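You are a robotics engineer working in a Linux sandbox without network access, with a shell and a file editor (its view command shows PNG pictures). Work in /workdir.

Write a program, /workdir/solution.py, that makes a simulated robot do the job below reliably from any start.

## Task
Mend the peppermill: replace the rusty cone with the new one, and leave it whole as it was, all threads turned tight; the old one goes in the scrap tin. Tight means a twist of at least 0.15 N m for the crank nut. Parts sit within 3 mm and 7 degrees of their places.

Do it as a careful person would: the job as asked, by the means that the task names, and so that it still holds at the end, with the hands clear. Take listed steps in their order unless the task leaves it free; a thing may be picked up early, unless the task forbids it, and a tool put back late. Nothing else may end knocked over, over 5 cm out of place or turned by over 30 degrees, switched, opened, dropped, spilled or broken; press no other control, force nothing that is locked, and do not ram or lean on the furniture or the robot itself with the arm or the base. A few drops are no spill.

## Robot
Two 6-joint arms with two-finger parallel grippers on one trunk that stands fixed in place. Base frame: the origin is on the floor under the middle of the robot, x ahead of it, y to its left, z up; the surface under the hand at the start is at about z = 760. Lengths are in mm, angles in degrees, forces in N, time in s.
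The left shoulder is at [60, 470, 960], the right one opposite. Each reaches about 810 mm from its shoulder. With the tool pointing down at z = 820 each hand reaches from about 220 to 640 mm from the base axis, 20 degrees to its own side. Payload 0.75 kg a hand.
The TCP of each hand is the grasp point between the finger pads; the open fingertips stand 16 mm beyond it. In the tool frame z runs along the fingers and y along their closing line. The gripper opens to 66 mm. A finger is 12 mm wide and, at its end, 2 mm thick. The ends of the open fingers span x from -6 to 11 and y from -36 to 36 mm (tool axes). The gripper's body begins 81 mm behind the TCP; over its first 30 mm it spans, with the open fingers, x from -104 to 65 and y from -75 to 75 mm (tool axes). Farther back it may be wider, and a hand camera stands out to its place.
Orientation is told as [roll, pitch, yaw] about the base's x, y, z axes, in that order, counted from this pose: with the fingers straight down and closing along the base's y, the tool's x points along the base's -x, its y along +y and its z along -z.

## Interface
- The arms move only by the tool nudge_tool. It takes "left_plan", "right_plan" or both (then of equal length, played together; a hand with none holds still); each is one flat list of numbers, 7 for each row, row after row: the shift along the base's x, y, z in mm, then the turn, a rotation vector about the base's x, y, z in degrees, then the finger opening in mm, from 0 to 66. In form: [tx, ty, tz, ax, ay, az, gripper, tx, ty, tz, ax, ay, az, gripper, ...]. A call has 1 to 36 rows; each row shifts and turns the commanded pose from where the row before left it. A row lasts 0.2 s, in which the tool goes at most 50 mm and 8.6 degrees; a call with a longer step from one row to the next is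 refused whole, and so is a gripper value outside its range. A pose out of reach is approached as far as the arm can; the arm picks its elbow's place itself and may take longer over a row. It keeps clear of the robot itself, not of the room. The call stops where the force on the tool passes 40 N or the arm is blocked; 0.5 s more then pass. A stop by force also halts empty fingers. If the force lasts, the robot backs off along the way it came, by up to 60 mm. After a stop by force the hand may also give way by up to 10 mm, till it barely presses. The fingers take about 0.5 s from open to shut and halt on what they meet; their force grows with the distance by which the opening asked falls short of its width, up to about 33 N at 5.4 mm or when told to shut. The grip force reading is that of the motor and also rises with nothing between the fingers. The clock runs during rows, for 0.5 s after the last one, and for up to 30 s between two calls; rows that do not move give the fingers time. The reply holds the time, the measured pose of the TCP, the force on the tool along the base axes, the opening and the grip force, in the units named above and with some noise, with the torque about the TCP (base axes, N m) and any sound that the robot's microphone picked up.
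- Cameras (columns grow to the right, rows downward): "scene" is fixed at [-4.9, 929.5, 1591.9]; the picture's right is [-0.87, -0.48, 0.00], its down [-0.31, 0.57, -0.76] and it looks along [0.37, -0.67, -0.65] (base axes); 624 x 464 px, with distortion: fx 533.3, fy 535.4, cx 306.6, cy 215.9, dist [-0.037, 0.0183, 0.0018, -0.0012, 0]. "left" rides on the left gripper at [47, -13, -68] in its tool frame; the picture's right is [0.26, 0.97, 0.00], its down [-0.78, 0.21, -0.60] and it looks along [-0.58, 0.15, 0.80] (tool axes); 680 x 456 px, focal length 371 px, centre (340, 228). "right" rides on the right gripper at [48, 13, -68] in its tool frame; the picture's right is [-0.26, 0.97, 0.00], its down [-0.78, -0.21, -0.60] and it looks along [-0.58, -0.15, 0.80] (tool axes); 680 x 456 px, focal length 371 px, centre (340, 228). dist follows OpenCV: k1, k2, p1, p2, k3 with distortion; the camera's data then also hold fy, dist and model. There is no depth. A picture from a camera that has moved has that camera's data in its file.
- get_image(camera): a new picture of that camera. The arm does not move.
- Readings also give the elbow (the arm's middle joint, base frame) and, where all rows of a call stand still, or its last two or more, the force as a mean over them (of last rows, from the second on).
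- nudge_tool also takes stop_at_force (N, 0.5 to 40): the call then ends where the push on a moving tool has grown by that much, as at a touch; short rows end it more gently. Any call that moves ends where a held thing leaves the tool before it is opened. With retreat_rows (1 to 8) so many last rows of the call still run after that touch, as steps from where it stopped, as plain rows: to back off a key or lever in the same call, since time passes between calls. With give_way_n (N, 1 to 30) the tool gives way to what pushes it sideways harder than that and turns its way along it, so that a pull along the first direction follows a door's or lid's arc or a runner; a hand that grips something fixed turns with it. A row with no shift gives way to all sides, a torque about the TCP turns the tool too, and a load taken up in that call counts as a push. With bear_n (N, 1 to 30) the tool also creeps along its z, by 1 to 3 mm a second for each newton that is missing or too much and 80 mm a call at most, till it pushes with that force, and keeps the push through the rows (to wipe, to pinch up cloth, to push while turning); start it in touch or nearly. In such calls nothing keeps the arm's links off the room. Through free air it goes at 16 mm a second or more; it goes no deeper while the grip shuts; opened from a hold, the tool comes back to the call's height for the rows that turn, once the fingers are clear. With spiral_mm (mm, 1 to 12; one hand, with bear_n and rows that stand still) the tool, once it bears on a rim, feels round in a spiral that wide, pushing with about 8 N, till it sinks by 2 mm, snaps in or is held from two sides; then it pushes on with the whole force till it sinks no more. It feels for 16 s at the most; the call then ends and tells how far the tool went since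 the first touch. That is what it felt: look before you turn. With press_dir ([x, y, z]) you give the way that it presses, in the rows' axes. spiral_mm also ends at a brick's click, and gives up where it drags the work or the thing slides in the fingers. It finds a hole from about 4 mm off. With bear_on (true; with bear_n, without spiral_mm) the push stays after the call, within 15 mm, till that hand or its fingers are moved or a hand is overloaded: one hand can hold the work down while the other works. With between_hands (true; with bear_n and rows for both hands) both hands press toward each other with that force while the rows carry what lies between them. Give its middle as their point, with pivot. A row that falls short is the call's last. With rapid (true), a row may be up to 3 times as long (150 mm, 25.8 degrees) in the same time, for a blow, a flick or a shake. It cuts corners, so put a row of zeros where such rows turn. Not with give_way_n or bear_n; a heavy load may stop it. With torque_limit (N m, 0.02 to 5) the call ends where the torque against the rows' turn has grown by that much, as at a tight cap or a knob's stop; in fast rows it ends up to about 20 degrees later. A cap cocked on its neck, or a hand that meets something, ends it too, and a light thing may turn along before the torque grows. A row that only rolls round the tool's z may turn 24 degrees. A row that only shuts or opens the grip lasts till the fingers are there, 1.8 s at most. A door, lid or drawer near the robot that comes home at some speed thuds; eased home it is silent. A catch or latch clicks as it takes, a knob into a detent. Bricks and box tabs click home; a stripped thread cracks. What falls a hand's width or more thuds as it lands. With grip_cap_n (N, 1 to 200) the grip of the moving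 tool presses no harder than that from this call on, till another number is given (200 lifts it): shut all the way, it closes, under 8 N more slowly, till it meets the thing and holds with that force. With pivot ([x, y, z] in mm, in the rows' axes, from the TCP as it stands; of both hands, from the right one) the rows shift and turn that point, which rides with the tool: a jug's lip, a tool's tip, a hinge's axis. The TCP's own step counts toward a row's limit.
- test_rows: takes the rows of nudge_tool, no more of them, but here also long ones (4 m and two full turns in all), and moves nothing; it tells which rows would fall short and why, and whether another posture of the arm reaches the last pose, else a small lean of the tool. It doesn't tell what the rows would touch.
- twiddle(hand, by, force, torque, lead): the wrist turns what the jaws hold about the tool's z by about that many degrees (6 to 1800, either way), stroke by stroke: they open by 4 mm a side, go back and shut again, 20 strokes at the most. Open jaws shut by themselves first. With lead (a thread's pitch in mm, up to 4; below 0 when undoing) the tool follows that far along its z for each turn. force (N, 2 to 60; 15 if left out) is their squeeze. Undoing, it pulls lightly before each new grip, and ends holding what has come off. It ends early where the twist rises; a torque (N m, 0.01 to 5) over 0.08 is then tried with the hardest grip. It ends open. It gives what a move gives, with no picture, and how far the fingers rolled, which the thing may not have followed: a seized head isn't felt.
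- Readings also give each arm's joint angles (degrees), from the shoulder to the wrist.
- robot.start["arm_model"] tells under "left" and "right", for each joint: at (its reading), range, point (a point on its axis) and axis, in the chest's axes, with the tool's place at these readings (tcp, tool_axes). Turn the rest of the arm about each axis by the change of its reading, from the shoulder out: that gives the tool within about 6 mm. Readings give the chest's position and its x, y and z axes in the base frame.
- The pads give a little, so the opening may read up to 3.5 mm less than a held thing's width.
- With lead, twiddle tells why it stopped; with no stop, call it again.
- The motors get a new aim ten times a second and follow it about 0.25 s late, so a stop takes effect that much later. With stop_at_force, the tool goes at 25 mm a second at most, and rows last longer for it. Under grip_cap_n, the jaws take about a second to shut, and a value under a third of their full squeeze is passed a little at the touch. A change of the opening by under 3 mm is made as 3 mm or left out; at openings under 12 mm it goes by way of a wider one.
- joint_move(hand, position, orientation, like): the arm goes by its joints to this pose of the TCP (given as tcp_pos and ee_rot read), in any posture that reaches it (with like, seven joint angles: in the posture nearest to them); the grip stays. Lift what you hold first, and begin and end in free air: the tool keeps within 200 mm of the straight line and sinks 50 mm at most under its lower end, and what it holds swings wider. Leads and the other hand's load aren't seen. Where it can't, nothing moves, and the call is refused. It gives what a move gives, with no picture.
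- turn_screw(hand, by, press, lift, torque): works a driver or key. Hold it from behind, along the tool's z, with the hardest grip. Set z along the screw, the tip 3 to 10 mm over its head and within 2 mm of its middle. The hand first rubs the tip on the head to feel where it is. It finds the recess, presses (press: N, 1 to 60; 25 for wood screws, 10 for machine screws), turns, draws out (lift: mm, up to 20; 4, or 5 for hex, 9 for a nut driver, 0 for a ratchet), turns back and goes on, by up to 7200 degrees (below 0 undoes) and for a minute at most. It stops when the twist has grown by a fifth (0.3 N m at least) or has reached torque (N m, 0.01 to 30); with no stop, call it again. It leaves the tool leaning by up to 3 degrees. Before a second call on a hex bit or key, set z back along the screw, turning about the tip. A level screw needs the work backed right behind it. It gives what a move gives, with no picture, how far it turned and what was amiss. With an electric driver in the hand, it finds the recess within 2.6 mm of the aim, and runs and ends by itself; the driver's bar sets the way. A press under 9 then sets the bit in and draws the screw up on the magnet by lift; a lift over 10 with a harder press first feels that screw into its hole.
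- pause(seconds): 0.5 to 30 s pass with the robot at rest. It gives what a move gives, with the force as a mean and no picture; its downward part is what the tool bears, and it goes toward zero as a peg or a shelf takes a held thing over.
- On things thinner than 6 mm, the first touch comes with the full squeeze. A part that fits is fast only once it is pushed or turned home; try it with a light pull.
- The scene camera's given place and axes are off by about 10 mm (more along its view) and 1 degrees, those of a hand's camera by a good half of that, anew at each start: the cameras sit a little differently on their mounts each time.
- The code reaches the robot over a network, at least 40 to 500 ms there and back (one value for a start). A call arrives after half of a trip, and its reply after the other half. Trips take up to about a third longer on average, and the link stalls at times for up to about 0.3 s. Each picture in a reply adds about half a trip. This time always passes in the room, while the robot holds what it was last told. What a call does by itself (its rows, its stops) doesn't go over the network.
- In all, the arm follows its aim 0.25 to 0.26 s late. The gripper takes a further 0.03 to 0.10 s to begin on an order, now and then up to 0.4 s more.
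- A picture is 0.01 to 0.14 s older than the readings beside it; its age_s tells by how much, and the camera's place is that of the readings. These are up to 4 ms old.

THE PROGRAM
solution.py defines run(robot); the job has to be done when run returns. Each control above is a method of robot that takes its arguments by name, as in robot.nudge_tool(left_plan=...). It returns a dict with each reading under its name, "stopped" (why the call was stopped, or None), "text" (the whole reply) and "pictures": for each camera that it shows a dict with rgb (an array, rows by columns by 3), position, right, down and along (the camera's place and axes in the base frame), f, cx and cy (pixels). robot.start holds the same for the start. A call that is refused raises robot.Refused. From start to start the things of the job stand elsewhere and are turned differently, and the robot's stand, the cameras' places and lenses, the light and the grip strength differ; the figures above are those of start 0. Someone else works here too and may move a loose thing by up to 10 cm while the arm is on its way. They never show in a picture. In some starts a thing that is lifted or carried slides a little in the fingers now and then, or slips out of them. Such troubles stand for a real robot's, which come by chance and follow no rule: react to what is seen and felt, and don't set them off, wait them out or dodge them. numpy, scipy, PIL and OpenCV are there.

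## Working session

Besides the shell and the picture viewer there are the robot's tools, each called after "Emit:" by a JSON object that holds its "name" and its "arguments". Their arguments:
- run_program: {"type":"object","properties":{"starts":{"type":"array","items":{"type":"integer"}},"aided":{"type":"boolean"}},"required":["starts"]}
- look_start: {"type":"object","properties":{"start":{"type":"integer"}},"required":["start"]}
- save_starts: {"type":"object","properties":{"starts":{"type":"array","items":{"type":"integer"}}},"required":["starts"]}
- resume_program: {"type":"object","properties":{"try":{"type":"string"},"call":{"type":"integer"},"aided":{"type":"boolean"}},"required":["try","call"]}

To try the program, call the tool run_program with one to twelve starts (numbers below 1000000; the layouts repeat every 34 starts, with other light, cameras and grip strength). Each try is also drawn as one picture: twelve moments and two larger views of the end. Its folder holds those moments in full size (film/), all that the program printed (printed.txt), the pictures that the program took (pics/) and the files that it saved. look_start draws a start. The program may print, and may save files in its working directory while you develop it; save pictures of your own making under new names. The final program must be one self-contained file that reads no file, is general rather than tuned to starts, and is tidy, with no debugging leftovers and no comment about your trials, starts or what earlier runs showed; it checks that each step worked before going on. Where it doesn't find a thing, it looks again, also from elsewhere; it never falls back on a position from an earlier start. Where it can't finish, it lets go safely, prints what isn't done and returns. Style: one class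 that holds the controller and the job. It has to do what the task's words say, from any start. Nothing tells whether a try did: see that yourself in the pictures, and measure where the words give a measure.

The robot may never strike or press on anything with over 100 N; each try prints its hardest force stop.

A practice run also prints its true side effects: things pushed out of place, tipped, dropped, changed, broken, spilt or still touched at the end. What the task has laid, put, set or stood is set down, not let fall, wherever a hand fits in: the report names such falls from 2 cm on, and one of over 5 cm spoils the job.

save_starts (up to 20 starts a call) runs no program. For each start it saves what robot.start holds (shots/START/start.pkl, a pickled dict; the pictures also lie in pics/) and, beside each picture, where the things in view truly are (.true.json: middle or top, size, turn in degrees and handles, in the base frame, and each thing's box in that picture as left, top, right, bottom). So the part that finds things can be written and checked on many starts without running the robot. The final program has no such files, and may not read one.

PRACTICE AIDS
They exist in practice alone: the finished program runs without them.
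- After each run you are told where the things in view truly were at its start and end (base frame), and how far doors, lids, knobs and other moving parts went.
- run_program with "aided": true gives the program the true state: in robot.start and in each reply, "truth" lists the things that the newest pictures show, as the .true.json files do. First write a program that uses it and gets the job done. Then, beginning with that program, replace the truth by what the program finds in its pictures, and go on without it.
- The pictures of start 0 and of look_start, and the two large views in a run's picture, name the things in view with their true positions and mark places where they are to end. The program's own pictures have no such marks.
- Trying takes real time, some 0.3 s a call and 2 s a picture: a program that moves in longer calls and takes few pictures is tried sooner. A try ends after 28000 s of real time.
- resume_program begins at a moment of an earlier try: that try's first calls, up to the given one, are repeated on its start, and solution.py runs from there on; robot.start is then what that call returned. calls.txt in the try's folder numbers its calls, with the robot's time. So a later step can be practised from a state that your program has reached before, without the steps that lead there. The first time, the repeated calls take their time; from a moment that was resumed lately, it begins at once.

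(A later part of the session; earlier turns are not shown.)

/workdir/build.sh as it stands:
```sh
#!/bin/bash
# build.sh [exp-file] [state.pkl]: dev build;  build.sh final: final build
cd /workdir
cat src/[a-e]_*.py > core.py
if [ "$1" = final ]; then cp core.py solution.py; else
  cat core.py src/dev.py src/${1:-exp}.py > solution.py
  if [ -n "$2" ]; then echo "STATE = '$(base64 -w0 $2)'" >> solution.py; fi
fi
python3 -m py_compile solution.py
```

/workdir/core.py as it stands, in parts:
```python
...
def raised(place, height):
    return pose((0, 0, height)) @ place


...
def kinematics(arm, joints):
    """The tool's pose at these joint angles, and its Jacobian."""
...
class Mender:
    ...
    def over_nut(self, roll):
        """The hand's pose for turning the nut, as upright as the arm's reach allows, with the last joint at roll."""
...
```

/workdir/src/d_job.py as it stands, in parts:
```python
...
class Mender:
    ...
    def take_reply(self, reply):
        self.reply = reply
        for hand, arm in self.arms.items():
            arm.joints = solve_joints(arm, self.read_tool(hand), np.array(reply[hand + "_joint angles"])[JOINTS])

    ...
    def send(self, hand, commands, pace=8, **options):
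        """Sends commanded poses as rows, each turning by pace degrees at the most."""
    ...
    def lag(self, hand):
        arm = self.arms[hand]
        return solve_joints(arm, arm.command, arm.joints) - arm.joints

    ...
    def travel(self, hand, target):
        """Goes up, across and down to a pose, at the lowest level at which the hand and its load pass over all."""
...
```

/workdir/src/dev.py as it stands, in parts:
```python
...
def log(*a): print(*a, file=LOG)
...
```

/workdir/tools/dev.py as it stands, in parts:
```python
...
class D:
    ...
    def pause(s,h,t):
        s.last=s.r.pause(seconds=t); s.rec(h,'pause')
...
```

```bash
cd /workdir; cat src/e_job.py; cat src/dev.py; cat src/exp.py
```

```text
    # Finding the parts

    def ground(self, point):
        """The point under this one on which a thing would rest."""
        point = np.array([*point[:2], self.table])
        for place, shape, height in ((self.board, BOARD, 10), (self.tin, TIN, 2)):
            if place is not None and distances(carry(inv(place), [point + (0, 0, 5)]), shape)[0] < 0:
                return point + (0, 0, height)
        return point

    def postures(self, name, point, step):
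        """The ways in which a part may rest at a point."""
        return [resting(name, self.ground(point), turn([0, 0, yaw]) @ turn([tilt, 0, 0])) for tilt in PARTS[name].tilts
                for yaw in (range(0, 360, step) if tilt % 180 or name == "crank" else (0,))]

    def rests(self, name, place):
        """Whether a part at this pose neither sinks into the table or the board nor floats over them."""
        board = [] if self.board is None else placed(BOARD[:1], self.board)
        return -5 < self.headroom(carry(place, PARTS[name].corners), board).min() < 14

    def candidates(self, views, name):
        """The poses at which a part seems to lie in these views, the likeliest first."""
        tin = [] if self.tin is None or name == "old cone" else placed(TIN, self.tin)
        shape, views = PARTS[name].shape, [self.aimed(view, self.known(spare=name) + tin) for view in views]
        seen, bare = self.tally(views, bare_table, 8)
        near = norm(CELLS - self.arms[views[0].hand].points[1, :2], axis=2) < 680
        odd = ndimage.binary_opening(seen & near & (bare < 0.5) & self.surface, iterations=2)
        points = self.cells(15)[::10, ::10][ndimage.maximum_filter(odd, 10)[::10, ::10]]
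        shown = [covering(view, view.free > 0, points, 90) / norm(points - view.camera[:3, 3], axis=1) for view in views]
        fits = []
        for index, view in enumerate(views):
            guesses = [guess for point in points[np.argmax(shown, axis=0) == index]
                       for guess in self.postures(name, point, 30)]
            fits += locate(view, shape, guesses, 36, LOOSE, 6) if guesses else []
        fits = [(score, *refine(views, shape, place, LOOSE)) for score, place in fits]
        places = []
        for _, _, place in sorted(fits, key=lambda fit: -fit[0] - fit[1]):
            point = middle(name, place)
            if (charted(self.surface, point) and self.rests(name, place)
                    and all(norm(point - middle(name, other)) > 35 for other in places)):
                places.append(place)
        return places[:3]

    def examine(self, hand, name, guess):
        """Looks closely, from two sides, at where a part is thought to be; gives its pose or None."""
        shape, point = PARTS[name].shape, middle(name, guess)
        views = [self.watch(hand, point, 125, swing, lean) for swing, lean in ((-30, 0), (30, 14))]
        fits, sure = [refine(views, shape, guess, (3, 3, 2, 2, 2, 6))], PARTS[name].sure
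        if fits[0][0] < sure + 0.14 or slant(guess) > 8:
            guesses = [guess] + self.postures(name, point, 20)
            fits += [refine(views, shape, place, LOOSE) for view in views
                     for _, place in locate(view, shape, guesses, 45, LOOSE, 4)]
        for score, place in sorted(fits, key=SCORE, reverse=True):
            self.note("examine", name, score, place)
            if score < sure + 0.02:
                break
            if self.rests(name, place):
                return upright(place[:3, 3], bearing(place[:, 0])) if slant(place) < 8 else place
        return None

    def guesses(self, hand, name):
        """Where a part may be: where it last was, then round there or round the board, then anywhere on the table."""
        if name in self.places:
            yield self.places[name]
        near = self.places.pop(name, self.board if name == "new cone" else None)
        if near is not None:
            yield from self.candidates([self.watch(hand, near[:3, 3], 210, swing) for swing in (-45, 35)], name)
        views = self.sweep(hand, self.setbacks)
        if hand == LEFT:
            self.spot_board(views)
        yield from self.candidates(views, name)

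    def find(self, hand, name):
        self.set_gap(hand, OPEN)
        for guess in self.guesses(hand, name):
            place = self.examine(hand, name, guess)
            if place is not None:
                self.places[name] = place
                return
        raise Trouble(f"the {name} was not found")

    def find_tin(self):
        for attempt in range(3):
            if self.tin is not None:
                views = [self.watch(RIGHT, self.tin[:3, 3], 170, swing) for swing in (-25, 25)]
                score, tin = refine(views, TIN, self.tin, (6, 6, 2, 1, 1, 5))
                self.note("tin", "", score, tin)
                if score > SURE:
                    self.tin = tin
                    return
            self.spot_tin(self.sweep(RIGHT, attempt))
        raise Trouble("the tin was not found")

    def track_mill(self, view):
        """Follows the mill from where it was last seen."""
        arm, loose = self.arms[view.hand], [name for name in ("crank", "nut") if name in self.fitted]
        covers = [body for name in loose for body in placed(PARTS[name].shape, self.part_on_mill(name))]
        covers += placed(PARTS[arm.held].shape, self.tool(view.hand) @ arm.grip) if arm.held else []
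        view, shape = self.aimed(view, covers), self.mill_shape(without=loose)
        score, place = refine([view], shape, self.mill, (3, 3, 1.5, 0.4, 0.4, 2))
        if score < SURE:
            score, place = locate(view, shape, [self.mill @ upright((0, 0, 0), yaw) for yaw in (-15, 0, 15)], 70,
                                  (10, 10, 2, 0.4, 0.4, 8))[0]
        self.note("mill", "", score, place)
        if score < SURE - 0.06:
            raise Trouble("the mill is not where it was")
        self.mill = upright(carry(place, (0, 0, 165)) - (0, 0, 165), bearing(place[:, 0]))

    def sight_on_shaft(self, view, name, heights):
        """How far over its seat a part is on the shaft, trying these heights; None if it isn't seen there."""
        spread = (0.5, 0.5, 2, 2, 8, 5) if name == "crank" else (0.4, 0.4, 2, 1.5, 1.5, 1)
        seat = raised(self.mill, PARTS[name].seat)
        score, place = max((refine([view], PARTS[name].shape, raised(seat, height), spread, (6, 3, 3))
                            for height in heights), key=SCORE)
        self.note("shaft", name, score, place)
        return place[2, 3] - seat[2, 3] if score > PARTS[name].sure else None

    def measure_grip(self, view):
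        """Finds how the held part lies in the fingers."""
        arm, tool = self.arms[view.hand], self.tool(view.hand)
        shape, guess = PARTS[arm.held].shape, tool @ arm.grip
        score, place = refine([view], shape, guess, (1.5, 1.5, 2, 4, 4, 3))
        if score < PARTS[arm.held].sure + 0.14:
            pivots = [tool @ pose((0, 0, PINCH), turn([0, tilt, 0])) @ pose((0, 0, -PINCH)) @ arm.grip
                      for tilt in range(-30, 31, 10)]
            score, place = max([(score, place)] + locate(view, shape, pivots, 30, (4, 4, 4, 8, 8, 8)), key=SCORE)
        self.note("grip", arm.held, score, place)
        if score < PARTS[arm.held].sure:
            raise Trouble(f"the {arm.held} is not seen in the hand")
        arm.grip = inv(tool) @ place

    # Handling the parts

    def seating(self, name, grip):
        """The hand's pose that puts a part on its seat, turned as it was if the arm allows; None if it can't."""
        part = PARTS[name]
        for yaw in (0,) if name == "crank" else sorted(range(-180, 180, 15), key=abs):
            target = self.mill @ upright((0, 0, part.seat), yaw) @ inv(grip)
            if all(self.reaches(LEFT, raised(target, height)) for height in (PIN_TOP + 10 - part.seat, 0)):
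                return target
        return None

    def choose_grasp(self, hand, name, place):
        """The easiest pose for the hand in the part's frame, or None; for the left hand, one that suits the mill."""
        standing, radial = slant(place) < 8, self.radial(hand, place[:3, 3])
        yaws = (0, 180) if name == "crank" else np.arange(0, 360, 15) + radial - bearing(place[:, 0]) * standing
        leans = (0, 4, 8, 12, 16, 22, 30) if standing else (0, 15, 30, 45, 60, 70, 90, 105)
        grasps = [grasping(name, yaw, lean * side) for yaw in yaws for lean in leans for side in (1, -1)]

        def effort(grasp):
            target = place @ grasp
            return (360 - slant(grasp) - slant(target) + abs(wrapped(bearing(target[:, 1]) - 90 - radial)) / 8
                    + 60 * abs(target[2, 1]) + 200 * (slant(grasp) < 180 - STEEPEST))

        on_shaft = name in self.fitted
        solids = self.obstacles(spare=[name, "tin"] + ["mill"] * on_shaft)
        for grasp in sorted(grasps, key=effort):
            rise = PIN_TOP + 10 - (place[2, 3] - self.mill[2, 3]) if on_shaft else 35
            if self.fits(hand, place @ grasp, min(PARTS[name].width + 16, OPEN), solids, rise) and (
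                    on_shaft or not standing or "old" in name or self.seating(name, inv(grasp)) is not None):
                return grasp
        return None

    def choose_spot(self, hand, name):
        """A pose on the bare table at which the hand can stand what it holds; the old cone goes between the arms."""
        grasp, part, passing = inv(self.arms[hand].grip), PARTS[name], name == "old cone"
        points = self.cells(0)[::4, ::4][self.room[::4, ::4] > 28]
        start = self.tool(hand)[:3, 3]
        effort = (norm((points - start)[:, :2], axis=1) - 2 * np.minimum(charted(self.room, points), 60)
                  + 3 * (np.abs(points[:, 1]) if passing else np.maximum(130 - points[:, 1], 0)))
        solids, neighbours = self.obstacles(), self.obstacles(spare=["tin"])
        lean, axis = 180 - slant(grasp), np.cross(grasp[:3, 2], (0, 0, -1))
        tilt = np.clip(lean - 42, 0, 28) if lean < STEEPEST + 5 else max(part.tilts, key=lambda tilt: -abs(tilt - lean))
        rocked = turn(axis / (norm(axis) + 1e-9) * tilt)

        def suits(place, room):
            corners = carry(place, part.corners[::3])
            if (charted(self.room, corners).min() < 14 or distances(corners, solids).min() < 10
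                    or distances(corners, neighbours).min() < room
                    or not self.fits(hand, place @ grasp, min(part.width + 16, OPEN), solids)):
                return False
            if tilt < 30 and not passing:
                return True
            again = self.choose_grasp(RIGHT if passing and tilt < 30 else hand, name, place)
            return again is not None and slant(again) > 180 - STEEPEST

        for room in (55, 35):
            for point in points[np.argsort(effort)]:
                if distances(point[None] + (0, 0, 10), neighbours)[0] > room + 12:
                    for swing in (0, 45, -45, 90, -90, 135, -135, 180):
                        yaw = self.radial(hand, point) + swing - (bearing(grasp[:, 1]) - 90)
                        place = resting(name, point, turn([0, 0, yaw]) @ rocked)
                        if suits(place, room):
                            return place
        raise Trouble(f"there is no room for the {name}")

    def pick(self, hand, name):
        """Takes a part from the table or off the shaft."""
        arm, part, on_shaft = self.arms[hand], PARTS[name], name in self.fitted
        if not on_shaft:
            self.find(hand, name)
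        place = self.part_on_mill(name) if on_shaft else self.places[name]
        grasp = self.choose_grasp(hand, name, place)
        if grasp is None:
            raise Trouble(f"the hand cannot get at the {name}")
        self.set_gap(hand, part.width + 16)
        self.travel(hand, raised(place @ grasp, 35))
        view = self.look(hand)
        if on_shaft:
            self.track_mill(view)
            place = self.part_on_mill(name)
        else:
            score, place = refine([view], part.shape, place, (2, 2, 0.7, 0.5, 0.5, 2))
            self.note("hover", name, score, place)
            if score < part.sure:
                raise Trouble(f"the {name} is not where it was")
        target = place @ grasp
        self.move(hand, raised(target, 20))
        self.settle(hand, raised(target, 20))
        if self.lower(hand, target, (8, 0)) is not None:
            raise Trouble(f"the fingers met something on their way to the {name}")
        self.settle(hand, target, 0.7, 1)
        self.relax(hand)
        self.set_gap(hand, 0)
        self.note("closed", name, 0, target)
        if not self.holds(hand, name):
            self.set_gap(hand, part.width + 16)
            raise Trouble(f"the fingers missed the {name}")
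        arm.held, arm.grip = name, inv(self.tool(hand)) @ place
        self.places.pop(name, None)
        if on_shaft:
            self.draw_off(name, target)
        else:
            self.move(hand, raised(target, 18))
        self.check_hold(hand)
        self.measure_grip(self.look(hand))

    def draw_off(self, name, target):
        """Lifts the held part off the shaft, having seen that the mill stays behind."""
        height, level = self.fitted.pop(name), self.mill[2, 3]
        self.move(LEFT, raised(target, 7), stride=4, touching=True)
        mill, view = self.mill, self.look(LEFT)
        self.track_mill(view)
        if self.mill[2, 3] > level + 3:
            self.move(LEFT, target, stride=3, touching=True)
            self.release(LEFT)
            self.mill, self.fitted[name] = mill, min(height, THREAD - 2)
            raise Trouble(f"the {name} is still fast on the shaft")
        self.move(LEFT, raised(target, PIN_TOP + 10 - PARTS[name].seat - height))

    def check_hold(self, hand):
        if not self.holds(hand, self.arms[hand].held):
            raise Trouble(f"the {self.arms[hand].held} has slipped out of the fingers")

    def release(self, hand):
        arm = self.arms[hand]
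        self.relax(hand)
        self.set_gap(hand, PARTS[arm.held].width + 16)
        arm.held = None

    def set_down(self, hand, place):
        """Stands the held part at a pose and takes the hand away."""
        arm = self.arms[hand]
        name = arm.held
        self.travel(hand, raised(place, 18) @ inv(arm.grip))
        self.check_hold(hand)
        self.measure_grip(self.look(hand))
        target = place @ inv(arm.grip)
        self.settle(hand, raised(target, 12), 1.5)
        stuck = self.lower(hand, target, (5, 1, -1.5))
        self.note("down", name, stuck or 0, target)
        if stuck is not None and stuck > 6:
            self.room[norm(CELLS - place[:2, 3], axis=2) < 50] = 0
            raise Trouble(f"something is in the way of the {name}")
        self.release(hand)
        self.places[name] = upright(self.ground(place[:3, 3]), bearing(place[:, 0])) if slant(place) < 30 else place
        self.move(hand, raised(target, 30))

    def park(self, hand):
        self.set_down(hand, self.choose_spot(hand, self.arms[hand].held))

    def slip_on(self, name):
        """Lets the held part down the shaft on to its seat; where it is held up, it is tried a little to the side."""
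        arm, part = self.arms[LEFT], PARTS[name]
        rest, height = THREAD * (name == "nut"), PIN_TOP + 6 - part.seat
        target = self.seating(name, arm.grip)
        if target is None:
            raise Trouble(f"the {name} lies askew in the fingers")
        self.travel(LEFT, raised(target, height + 6))
        for offset in FEELERS:
            self.check_hold(LEFT)
            view = self.look(LEFT)
            self.measure_grip(view)
            self.track_mill(view)
            target = self.seating(name, arm.grip)
            if target is None:
                raise Trouble(f"the {name} lies askew in the fingers")
            target = pose(offset) @ target
            self.settle(LEFT, raised(target, height), 0.3)
            self.note("aimed", name, 0, raised(target, height))
            stops = [step - part.seat - 5 for step in part.steps if rest + 5 < step - part.seat < height + 3]
            stuck = self.lower(LEFT, target, stops + [rest - 1.5])
            self.note("lowered", name, stuck or 0, target)
            if stuck is None:
                self.release(LEFT)
                self.fitted[name] = rest
                self.move(LEFT, raised(target, rest + 35))
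                return
            height = stuck + 3
            self.move(LEFT, raised(target, height), touching=True)
        raise Trouble(f"the {name} does not go down the shaft")

    def inspect(self, name):
        """Looks whether a part is on the shaft, and how far over its seat."""
        self.fitted.pop(name, None)
        view = self.watch(LEFT, carry(self.mill, (0, 0, PARTS[name].seat + 10)), 240, 0, 10)
        heights = np.arange(0, PIN_TOP + 2 - PARTS[name].seat, 4)
        height = self.sight_on_shaft(view, name, heights)
        if height is not None:
            self.fitted[name] = height
        self.track_mill(view)
        if height is not None:
            height = self.sight_on_shaft(view, name, [height])
            self.fitted[name] = height if height is None or height > 2 or name == "nut" else 0.0
        if self.fitted.get(name) is None:
            self.fitted.pop(name, None)
        return self.fitted.get(name)

    # The nut

    def over_nut(self, roll):
        """The hand's pose for turning the nut, as upright as the arm's reach allows, with the last joint at roll."""
        place = self.part_on_mill("nut")
        yaw = self.radial(LEFT, place[:3, 3])
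        for lean in range(12):
            target = pointing(carry(place, (0, 0, PARTS["nut"].hold)), yaw, lean) @ pose((0, 0, -PINCH))
            if norm(self.outreach(LEFT, target)) < STRETCH + 4:
                break
        return shifted(target, np.array([0, 0, 0, 0, 0, roll - self.joints_for(LEFT, target)[5]]))

    def grip_nut(self, roll):
        """Takes the nut with the last joint at roll, having looked at how high it stands."""
        self.move(LEFT, self.over_nut(roll), stride=20)
        view = self.look(LEFT)
        self.track_mill(view)
        height = self.sight_on_shaft(view, "nut", [self.fitted["nut"]])
        if height is None:
            raise Trouble("the nut is not seen on the shaft")
        self.fitted["nut"] = max(height, 0)
        self.settle(LEFT, self.over_nut(roll), 0.5, 0.8)
        self.relax(LEFT)
        self.set_gap(LEFT, 0)
        self.note("nut", "", height, self.over_nut(roll))
        if not self.holds(LEFT, "nut"):
            raise Trouble("the fingers missed the nut")

    def let_go_nut(self):
        self.relax(LEFT)
        self.set_gap(LEFT, PARTS["nut"].width + 14)

    def approach_nut(self):
        self.set_gap(LEFT, PARTS["nut"].width + 14)
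        self.travel(LEFT, raised(self.over_nut(0), 30))
        self.track_mill(self.look(LEFT))
        self.move(LEFT, raised(self.over_nut(0), 22))
        self.settle(LEFT, raised(self.over_nut(0), 22))
        if self.lower(LEFT, self.over_nut(0), (8, 0)) is not None:
            raise Trouble("the fingers met something on their way to the nut")

    def unscrew(self):
        self.approach_nut()
        turned = self.fitted["nut"] / PITCH * 360
        while turned < (THREAD / PITCH + 1.2) * 360:
            self.grip_nut(STROKE / 2)
            self.roll(LEFT, -STROKE, PITCH * STROKE / 360)
            self.let_go_nut()
            turned += STROKE
            self.fitted["nut"] = min(self.fitted["nut"] + PITCH * STROKE / 360, THREAD)
        self.move(LEFT, raised(self.over_nut(0), 0), stride=20)
        self.move(LEFT, raised(self.over_nut(0), 30))

    def note(self, *a):
        pass


import pickle, time, base64
np.set_printoptions(suppress=True, precision=1, linewidth=200)
STATE = None
LOG = open('log.txt', 'w', buffering=1)
def log(*a): print(*a, file=LOG)
class Spy:
    def __init__(s, r): s.r = r; s.start = r.start; s.Refused = r.Refused; s.T = {}; s.n = 0; s.tr(r.start); s.calls = []
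    def tr(s, r):
        for t in r.get('truth', []): s.T[t['name']] = t
    def __getattr__(s, k):
        def f(**a):
            r = getattr(s.r, k)(**a); s.n += 1; s.tr(r)
            s.calls.append((s.n, k, a, {x: y for x, y in r.items() if x != 'pictures'}))
            x = [t for t in r['text'].split('\n') if not t.startswith(('left_', 'right_', 'chest', 't:', 'left joints', 'right joints', 'taken'))]
            if x or r['stopped']: log('  #%d' % s.n, k, x)
            return r
        return f
class Dev(Mender):
    def look(s, hand, *a, **k):
        v = super().look(hand, *a, **k); v.name = 'v%03d' % s.robot.n; s.lastname = v.name
        cv2.imwrite(v.name + '.png', np.asarray(v.picture['rgb'])[:, :, ::-1])
        pickle.dump(dict(camera=v.camera, tool=s.tool(hand), joints=v.joints, gap=s.reply[hand + '_finger_gap'], mill=s.mill, table=s.table, truth=dict(s.robot.T), hand=hand, fitted=dict(s.fitted), mount=s.arms[hand].mount, grip=s.arms[hand].grip, held=s.arms[hand].held, places=dict(getattr(s, 'places', {}))), open(v.name + '.pkl', 'wb'))
        return v
    def note(s, tag, name, score, place):
        h = 'right' if s.arms['right'].held or tag == 'tin' or (name == 'old cone' and name not in s.fitted and not s.arms['left'].held) else 'left'
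        if tag in ('closed', 'down', 'aimed', 'lowered', 'nut'):
            log('#%d' % s.robot.n, tag, name, '%.2f' % score, 'err', difference(s.tool(h), place), 'F', s.reply[h + '_ft_force'], 'gap', s.reply[h + '_finger_gap'])
        elif tag == 'grip': log('#%d' % s.robot.n, tag, name, '%.2f' % score, difference(place, s.tool(h) @ s.arms[h].grip))
        elif tag in ('mill', 'shaft'): log('#%d' % s.robot.n, tag, name, '%.2f' % score, difference(place, raised(s.mill, PARTS[name].seat if name else 0)))
        else: log('#%d' % s.robot.n, tag, name, '%.2f' % score, place[:3, 3], 'yaw %.0f tilt %.0f' % (bearing(place[:, 0]), slant(place)))
    def scene(s):
        cv2.imwrite('s%03d.png' % (s.robot.n + 1), np.asarray(s.robot.get_image(camera='scene')['pictures']['scene']['rgb'])[:, :, ::-1])
    def st(s, tag, hand='left', target=None):
        t = s.tool(hand); A = s.arms[hand]
        log('#%d' % s.robot.n, tag, 't', s.reply['t'], 'p', t[:3, 3] - (0 if s.mill is None else s.mill[:3, 3]), *(() if target is None else ('err', difference(t, target))), 'lag', solve_joints(A, A.command, A.joints) - A.joints, 'F', s.reply[hand + '_ft_force'], 'Mz', s.reply[hand + '_moment'][2], 'gap', s.reply[hand + '_finger_gap'])
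    def truth(s, *names):
        log('     truth', *['%s %s y%d t%d;' % (n, np.array(t['centre']).astype(int), t['yaw'], t['tilt']) for n in names for t in [s.robot.T.get(n)] if t])
    def save(s, tag=''):
        d = {k: v for k, v in s.__dict__.items() if k != 'robot'}
        d['reply'] = {k: v for k, v in d['reply'].items() if k != 'pictures'}
        pickle.dump((d, s.robot.n, s.robot.T), open('state_%d.pkl' % s.robot.n, 'wb')); log('== saved', s.robot.n, tag)
def run(robot):
    spy = Spy(robot)
    if STATE:
        m = Dev.__new__(Dev); d, spy.n, T = pickle.loads(base64.b64decode(STATE)); m.__dict__.update(d); m.robot = spy; spy.T = {**T, **spy.T}
    else: m = Dev(spy)
    try: exp(m, 'left')
    except Exception:
        import traceback; log(traceback.format_exc()[-900:]); print('EXC')
    finally: pickle.dump(m.robot.calls, open('calls.pkl', 'wb'))
def exp(m, L):
    m.survey()
    m.truth('brass hopper', 'new cone'); log('mill', m.mill[:3, 3])
    m.find(L, 'new cone'); m.save('found')
    while slant(m.places['new cone']) > 8:
        m.pick(L, 'new cone'); t = time.process_time(); m.park(L); log('%.1fs' % (time.process_time() - t)); m.find(L, 'new cone'); m.truth('new cone'); m.save('stood')
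    m.unscrew(); m.save('unscrewed')
    for n in ('nut', 'crank', 'lid', 'hopper', 'old cone'):
        m.pick(L, n); m.park(L); m.save(n + ' off')
```

```bash
cd /workdir; cat tools/replay.py tools/show.py tools/mont.py tools/lay.py; ls runs | tail -8; cat runs/017_start11/log.txt | tail -75
```

```text
import sys; sys.path.insert(0,'/workdir/tools')
from show import *
def replay(d,s,hand='left'):
    m=Mender(SimpleNamespace(start=pickle.load(open(f'/workdir/shots/{s%34}/start.pkl','rb'))));A=m.arms[hand];out=[];cmd=None
    for n,k,a,r in pickle.load(open(d+'/calls.pkl','rb')):
        if k=='get_image':continue
        m.take_reply(r)
        if k=='joint_move' and a['hand']==hand: cmd=pose(a['position'],Rotation.from_euler('xyz',a['orientation'],degrees=True).as_matrix()@DOWN)
        elif hand+'_plan' in a:
            for row in np.reshape(a[hand+'_plan'],(-1,7)): cmd=advanced(cmd,row[:6])
        else: continue
        T,J=kinematics(A,A.joints);qc=solve_joints(A,cmd,A.joints);Jm=J.copy();Jm[:3]=np.degrees(J[:3])/1000
        out.append(SimpleNamespace(n=n,q=A.joints.copy(),qc=qc,lag=qc-A.joints,tau=Jm.T@np.append(r[hand+'_ft_force'],r[hand+'_moment']),T=T,J=J,r=r,t=r['t'],gap=r[hand+'_finger_gap']))
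    return out
import sys,pickle,glob; sys.path[:0]=['/workdir','/workdir/tools']
from core import *
from mont import mont
np.set_printoptions(suppress=True,precision=2,linewidth=160)
def load(f,mask=True):
    d=pickle.load(open(f[:-4]+'.pkl','rb'));rgb=cv2.imread(f)[:,:,::-1].copy()
    v=prepare(dict(rgb=rgb,f=370.7,cx=340,cy=228),d['camera']);v.d=d;v.name=f;v.rgb=rgb/255;v.hand=d['hand'];v.joints=d['joints'];v.gap=d['gap']
    if mask: v.free[silhouette(v,[solid(p) for p in both_fingers(FINGER_HULL,d['gap'])],d['tool'],4)]=0
    return v
def draw(v,items=(),scale=1,gamma=.7,mask=False):
    im=cv2.resize((255*v.rgb[:,:,::-1]**gamma).astype(np.uint8),None,fx=scale,fy=scale,interpolation=cv2.INTER_CUBIC)
    if mask:
        cs,_=cv2.findContours(1-v.free,cv2.RETR_LIST,cv2.CHAIN_APPROX_NONE);cv2.drawContours(im,[(c*scale).astype(int) for c in cs],-1,(255,0,0),1)
    for k,(s,p) in enumerate(items):
        c=contour(v,s,p)
        for q in c[1][c[3]]: cv2.circle(im,tuple(map(int,((q+.5)*scale-.5).round())),1 if scale>1.5 else 0,[(0,255,255),(255,0,255),(0,255,0),(0,0,255)][k%4],-1)
    return im
def millshape(f): return Mender.mill_shape(SimpleNamespace(fitted=f))

def state(f):
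    import __main__
    d,n,T=pickle.load(open(f,'rb'));m=Mender(SimpleNamespace(start=pickle.load(open('/workdir/shots/1/start.pkl','rb'))));fresh=m.arms;m.__dict__.update(d);m.T=T
    for h in fresh:m.arms[h]=SimpleNamespace(**{**vars(fresh[h]),**vars(m.arms[h])})
    return m
def reaim(m,v):
    A=m.arms[v.d['hand']];tool=pose(A.shift)@kinematics(A,v.d['joints']+A.offsets)[0];v.camera=tool@A.mount;v.free[:]=1
    v.free[silhouette(v,[solid(p) for p in both_fingers(FINGER_HULL,v.d['gap'])],tool,4)]=0;return v
import cv2,sys,numpy as np
def mont(files,cols,out,scale=1,labels=None):
    ims=[cv2.imread(f) if isinstance(f,str) else f for f in files]
    ims=[cv2.resize(i,None,fx=scale,fy=scale,interpolation=cv2.INTER_AREA if scale<1 else cv2.INTER_CUBIC) for i in ims]
    h=max(i.shape[0] for i in ims);w=max(i.shape[1] for i in ims)
    rows=(len(ims)+cols-1)//cols
    M=np.zeros((rows*h,cols*w,3),np.uint8)
    for k,i in enumerate(ims):
        r,c=divmod(k,cols);M[r*h:r*h+i.shape[0],c*w:c*w+i.shape[1]]=i
        l=labels[k] if labels else (files[k][-28:] if isinstance(files[k],str) else str(k))
        cv2.putText(M,str(l),(c*w+4,r*h+14),0,0.45,(0,0,0),3);cv2.putText(M,str(l),(c*w+4,r*h+14),0,0.45,(0,255,255),1)
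    cv2.imwrite(out,M)
if __name__=='__main__':
    mont(sys.argv[4:],int(sys.argv[2]),sys.argv[1],float(sys.argv[3]))
import pickle,json,glob,numpy as np,cv2
def truth(s):
    T={}
    for f in glob.glob(f'/workdir/shots/{s%34}/pics/*.true.json'):
        for t in json.load(open(f))['things']:T[t['name']]=t
    return T
if __name__=='__main__':
    st=pickle.load(open('shots/1/start.pkl','rb'));print(st['arm_model']['left']['range'],st['arm_model']['right']['range'],st['arm_model']['left']['axis'])
    from mont import mont
    ims=[];names=set()
    for s in range(34):
        T=truth(s);names|=set(T);im=np.full((170,300,3),255,np.uint8);k=.27
        P=lambda x,y:(int((780-y)*k),int((830-x)*k))
        for n,t in T.items():
            if n in('scrap','brass hopper','hopper lid','crank nut') or 'centre' not in t:continue
            a=np.radians(t.get('yaw',0));R=np.array([[np.cos(a),-np.sin(a)],[np.sin(a),np.cos(a)]]);q=np.array([(-1,-1),(-1,1),(1,1),(1,-1)])*np.array(t.get('size',[20,20])[:2])/2@R.T+t['centre'][:2]
            cv2.polylines(im,[np.array([P(*p) for p in q])],True,{'new cone':(255,0,0),'scrap tin':(0,0,255),'peppermill':(0,120,255)}.get(n,(0,0,0)),1)
        cv2.line(im,P(265,780),P(265,-330),(0,160,0))
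        for y in(470,-470):cv2.circle(im,P(60,y),int(600*k),(200,200,200))
        ims.append(im)
    mont(ims,5,'v/a.png');print(names)
015_start14
015_start2
015_start5
016_start11
016_start4
016_start5
017_start11
017_start5
     truth brass hopper [430 126 868] y-70 t0; new cone [466 423 784] y-118 t27;
mill [446.9 141.4 759.6]
#48 examine new cone 0.38 [476.2 433.9 765.8] yaw -82 tilt 26
== saved 48 found
#53 examine new cone 0.39 [475.9 433.9 765.9] yaw -168 tilt 25
#56 hover new cone 0.29 [475.5 434.4 766.6] yaw -167 tilt 26
#67 closed new cone 0.00 err [ 0.3  0.6  1.  -0.1  0.1  0.6] F [2.6, -0.5, 0.5] gap 17.2
#69 grip new cone 0.49 [-0.2  0.7  0.8 -0.3 -4.2 -6. ]
#71 grip new cone 0.42 [ 0.   0.   0.2  0.1 -0.1 -0.4]
#75 down new cone 0.00 err [ 1.  -1.2  0.8 -0.  -0.3 -0. ] F [0.0, -0.7, 10.5] gap 17.2
0.2s
#83 examine new cone 0.34 [454.5 515.3 758.8] yaw -2 tilt 1
     truth new cone [451 498 779] y-61 t0;
== saved 83 stood
#86 mill  0.70 [-0.4  0.5  0.1  0.1  0.2 -0.1]
#97 mill  0.58 [-1.1 -1.  -0.4 -0.1 -0.2 -0. ]
#97 shaft nut 0.49 [ 0.1  0.1  0.2  0.2 -0.5 -0. ]
#101 nut  0.24 err [-0.1  0.1 -0.9 -0.1  0.5 -0.5] F [-0.6, 0.2, 0.3] gap 21.3
#107 mill  0.54 [-2.4 -1.1 -0.  -0.2 -0.2  1.3]
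#107 shaft nut 0.42 [0.4 0.1 0.6 0.5 0.3 0. ]
#115 nut  0.58 err [-0.9  1.  -1.5  0.5  0.1  0.3] F [6.7, -4.2, 3.4] gap 21.6
#121 mill  0.41 [-3.5  2.1 -0.  -0.2 -0.2  0.9]
#121 shaft nut 0.42 [ 0.2 -0.1  0.8  1.2 -0.1  0. ]
#126 nut  0.76 err [ 0.   1.1  0.3  0.2 -0.1  0. ] F [-5.0, 4.0, 0.4] gap 21.3
#132 mill  0.51 [ 0.2  0.8  0.2 -0.3 -0.3  3.8]
#132 shaft nut 0.44 [ 0.2 -0.1  1.   1.  -0.  -0. ]
#140 nut  1.02 err [-0.5  0.7  3.2 -0.1  0.1 -0. ] F [5.5, -5.3, 1.7] gap 21.6
#146 mill  0.40 [-4.4  2.2 -0.1 -0.1  0.   1. ]
#146 shaft nut 0.45 [ 0.1 -0.1  2.2  0.2 -0.4 -0. ]
#152 nut  2.24 err [ 0.6  0.3  0.   0.3 -0.2 -0.3] F [-1.0, 1.6, -0.4] gap 21.3
#158 mill  0.41 [-0.   0.2 -0.1 -0.1 -0.   0.7]
#158 shaft nut 0.48 [ 0.2 -0.1  3.4  0.9 -0.1  0. ]
#166 nut  3.35 err [-0.8  0.8 -0.6 -0.1  0.1  0.1] F [6.8, -6.4, 2.0] gap 21.3
#172 mill  0.43 [-3.8  3.4 -0.  -0.1 -0.   1.3]
#172 shaft nut 0.49 [ 0.2 -0.1  4.   0.8 -0.1 -0. ]
#177 nut  4.02 err [-0.3  1.1  0.3 -0.3 -0.2 -0.2] F [3.6, -3.2, -0.9] gap 21.3
#183 mill  0.51 [-2.4  1.1  0.3 -0.3 -0.3  3.8]
#183 shaft nut 0.44 [ 0.3 -0.1  4.5  0.5  0.2  0. ]
#188 nut  4.47 err [-0.2  0.8 -0.4  0.  -0.2 -0.3] F [-1.7, 1.1, -0.2] gap 21.3
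#194 mill  0.61 [-0.9  1.2 -0.3 -0.1 -0.3  2.1]
#194 shaft nut 0.48 [ 0.3  0.   5.5  0.4  0.  -0. ]
#201 nut  5.51 err [ 0.6  0.5  1.   0.1 -0.1 -0. ] F [2.4, -2.1, 2.1] gap 21.3
#207 mill  0.53 [ 0.3 -0.4 -0.1 -0.2 -0.3  0.4]
#207 shaft nut 0.46 [ 0.5 -0.1  5.3  0.4  0.3 -0. ]
#213 nut  5.29 err [ 1.1  0.5  0.2  0.2 -0.2  0.1] F [-3.8, 3.6, 0.8] gap 21.3
== saved 218 unscrewed
#221 mill  0.78 [ 2.9  0.3  0.6  0.  -0.  -0.1]
#232 closed nut 0.00 err [-0.3  0.4 -1.2  0.2  0.2  0. ] F [2.6, -2.3, 0.5] gap 21.3
#234 mill  0.62 [-0.2  0.2  0.1 -0.  -0.   0.1]
#236 grip nut 0.67 [ 0.1  0.1 -1.   0.8  0.4 -0. ]
#238 grip nut 0.61 [ 0.1  0.  -0.1  0.3 -0.3 -0. ]
#242 down nut 0.00 err [-0.8  0.4 -2.   0.1  0.2 -0. ] F [-9.4, 4.4, 4.0] gap 21.3
== saved 245 nut off
#248 mill  0.71 [ 0.3 -0.2 -0.2 -0.  -0.  -0.1]
#259 closed crank 0.00 err [-0.1  0.2 -1.5 -0.1  0.2  0. ] F [0.3, -0.6, 0.2] gap 19.2
#261 mill  0.58 [ 0.2 -0.1 -0.1 -0.1 -0.   0.2]
#263 grip crank 0.57 [-0.   0.4 -0.   8.3  5.1  0. ]
Traceback (most recent call last):
  File "solution.py", line 1362, in run
    try: exp(m, 'left')
         ~~~^^^^^^^^^^^
  File "solution.py", line 1374, in exp
    m.pick(L, n); m.park(L); m.save(n + ' off')
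                  ~~~~~~^^^
  File "solution.py", line 1210, in park
    self.set_down(hand, self.choose_spot(hand, self.arms[hand].held))
                        ~~~~~~~~~~~~~~~~^^^^^^^^^^^^^^^^^^^^^^^^^^^^
  File "solution.py", line 1125, in choose_spot
    raise Trouble(f"there is no room for the {name}")
<run_path>.Trouble: there is no room for the crank
```

View /workdir/start0/pics/000_scene.png

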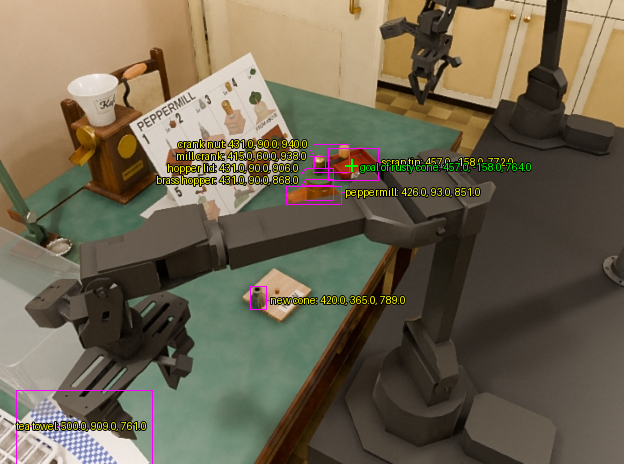

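```bash
cd /workdir; cat > src/exp_id.py <<'EOF'
def exp(m, L):
    np.set_printoptions(precision=2)
    A = m.arms[L]
    m.travel(L, raised(m.over_nut(0), 70))
    base = A.joints + A.sag
    def go(q, tag, waits=(0.5, 1, 2, 4, 8)):
        m.send(L, [kinematics(A, q)[0]], pace=8)
        t0 = m.reply['t']; log(tag); log('   0.0', m.lag(L))
        for w in waits:
            m.take_reply(m.robot.pause(seconds=w)); log('   %.1f' % (m.reply['t'] - t0), m.lag(L))
    go(base + 2, '+2'); go(base, '0'); go(base + .5, '+.5'); go(base + .7, '+.7'); go(base, '0')
    for r in (45, 90, 135, 90, 0, -90, -135):
        go(base + np.array([0, 0, 0, 0, 0, r]), 'roll %d' % r, (1, 8))
EOF
./build.sh exp_id runs/017_start11/state_83.pkl
```

```text
(no output)
```

Emit:
{"name": "resume_program", "arguments": {"try": "017_start11", "call": 83, "aided": true}}

```text
start 11: the program ran to its end; ended at 409 s after 52 calls; force stops 0; side effects: none; picture: runs/018_start11/film.png
truly, at the start (base frame, mm): peppermill middle [424.0, 123.0, 851.0], turned -70.0 degrees; new cone middle [466.0, 423.0, 784.0], turned -118.0 degrees; brass hopper middle [430.0, 126.0, 868.0], turned -70.0 degrees; hopper lid middle [430.0, 126.0, 906.0], turned -70.0 degrees; mill crank middle [442.0, 94.0, 938.0], turned -70.0 degrees; crank nut middle [430.0, 126.0, 940.0], turned -70.0 degrees; scrap top [484.0, -143.0, 764.0], turned -109.0 degrees; spares board middle [490.0, 364.0, 771.0], turned -67.0 degrees; scrap tin middle [484.0, -143.0, 772.0], turned -109.0 degrees
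truly, at the end (base frame, mm): peppermill middle [424.0, 123.0, 851.0], turned -70.0 degrees; new cone middle [451.0, 498.0, 779.0], turned -61.0 degrees; brass hopper middle [430.0, 126.0, 868.0], turned -70.0 degrees; hopper lid middle [430.0, 126.0, 906.0], turned -70.0 degrees; mill crank middle [442.0, 94.0, 938.0], turned -70.0 degrees; crank nut middle [430.0, 126.0, 940.0], turned -70.0 degrees; scrap top [484.0, -143.0, 764.0], turned -109.0 degrees; spares board middle [490.0, 364.0, 771.0], turned -67.0 degrees; scrap tin middle [484.0, -143.0, 772.0], turned -109.0 degrees; peppermill leaflet middle [767.0, 141.0, 893.0], turned -92.0 degrees
```

```bash
cd /workdir; d=$(ls -d runs/* | tail -1); echo $d; cat $d/log.txt
```

```text
runs/018_start11
+2
   0.0 [ 0.04  0.41 -1.53  0.44  0.85  0.26]
   1.4 [ 0.02  0.3  -1.74  0.33  0.77  0.21]
   3.3 [ 0.    0.22 -1.69  0.33  0.71  0.19]
   6.2 [-0.03  0.18 -1.61  0.33  0.67  0.15]
   11.1 [-0.04  0.07 -1.51  0.32  0.58  0.13]
   20.0 [-0.04  0.11 -1.82  0.33  0.75  0.15]
0
   0.0 [-0.19 -1.42 -2.02 -0.17  0.12 -0.39]
   1.4 [-0.23 -1.48 -1.58  0.23  0.04 -0.37]
   3.3 [-0.23 -1.43 -1.55  0.23  0.07 -0.37]
   6.2 [-0.23 -1.3  -1.58  0.23  0.16 -0.36]
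   11.1 [-0.21 -1.26 -1.43  0.22  0.08 -0.35]
   20.0 [-0.22 -1.09 -1.39  0.22  0.16 -0.35]
+.5
   0.0 [ 0.25 -0.5  -1.51  0.12  0.8  -0.05]
   1.4 [ 0.21 -0.54 -1.44  0.12  0.67 -0.01]
   3.4 [ 0.2  -0.55 -1.5   0.12  0.74 -0.01]
   6.3 [ 0.17 -0.46 -1.65  0.12  0.81 -0.03]
   11.2 [ 0.12 -0.45 -1.7   0.12  0.75 -0.09]
   20.1 [ 0.06 -0.34 -1.87  0.02  0.8  -0.06]
+.7
   0.0 [ 0.21 -0.18 -1.92  0.22  0.9   0.08]
   1.4 [ 0.19 -0.13 -2.04  0.22  0.98  0.07]
   3.3 [ 0.17 -0.1  -2.13  0.22  1.04  0.06]
   6.2 [ 0.15 -0.17 -2.03  0.22  0.92  0.02]
   11.1 [ 0.1  -0.12 -2.14  0.22  0.98 -0.02]
   20.1 [ 0.01 -0.02 -2.34  0.22  1.07  0.  ]
0
   0.0 [-0.48 -0.82 -1.97 -0.08  0.28 -0.44]
   1.4 [-0.46 -0.8  -1.94  0.02  0.33 -0.4 ]
   3.3 [-0.44 -0.78 -1.87  0.02  0.34 -0.38]
   6.2 [-0.4  -0.73 -1.85  0.02  0.36 -0.34]
   11.1 [-0.39 -0.69 -1.7   0.02  0.37 -0.32]
   20.0 [-0.29 -0.65 -1.57  0.01  0.4  -0.33]
roll 45
   0.0 [-0.29 -0.58 -1.68  0.19  0.27  0.42]
   1.9 [-0.28 -0.58 -1.65  0.18  0.26  0.13]
   10.8 [-0.24 -0.52 -1.59  0.17  0.3   0.06]
roll 90
   0.0 [-0.26 -0.58 -1.52  0.19  0.42  0.69]
   1.9 [-0.21 -0.54 -1.64  0.09  0.52  0.54]
   10.8 [-0.17 -0.41 -1.88  0.09  0.63  0.49]
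roll 135
   0.0 [-0.19 -0.5  -1.32 -0.03  0.1   0.59]
   1.9 [-0.21 -0.49 -1.31  0.03  0.04  0.27]
   10.8 [-0.17 -0.5  -1.31 -0.04  0.12  0.31]
roll 90
   0.0 [-0.16 -0.45 -1.41  0.05  0.05 -0.85]
   1.9 [-0.16 -0.47 -1.34  0.05 -0.01 -0.76]
   10.8 [-0.14 -0.46 -1.23  0.05 -0.04 -0.65]
roll 0
   0.0 [-0.14 -0.47 -1.88  0.2   0.59 -0.83]
   2.0 [-0.14 -0.49 -1.84  0.2   0.55 -0.74]
   10.9 [-0.16 -0.45 -1.77  0.2   0.54 -0.76]
roll -90
   0.0 [-0.17 -0.39 -2.09  0.05  0.75 -0.68]
   1.9 [-0.19 -0.35 -2.13  0.16  0.85 -0.6 ]
   10.9 [-0.19 -0.33 -2.05  0.16  0.84 -0.5 ]
roll -135
   0.0 [-0.17 -0.33 -2.04 -0.06  0.82 -0.47]
   1.9 [-0.17 -0.32 -2.01  0.02  0.7  -0.37]
   10.8 [-0.16 -0.32 -1.94  0.02  0.63 -0.37]
```

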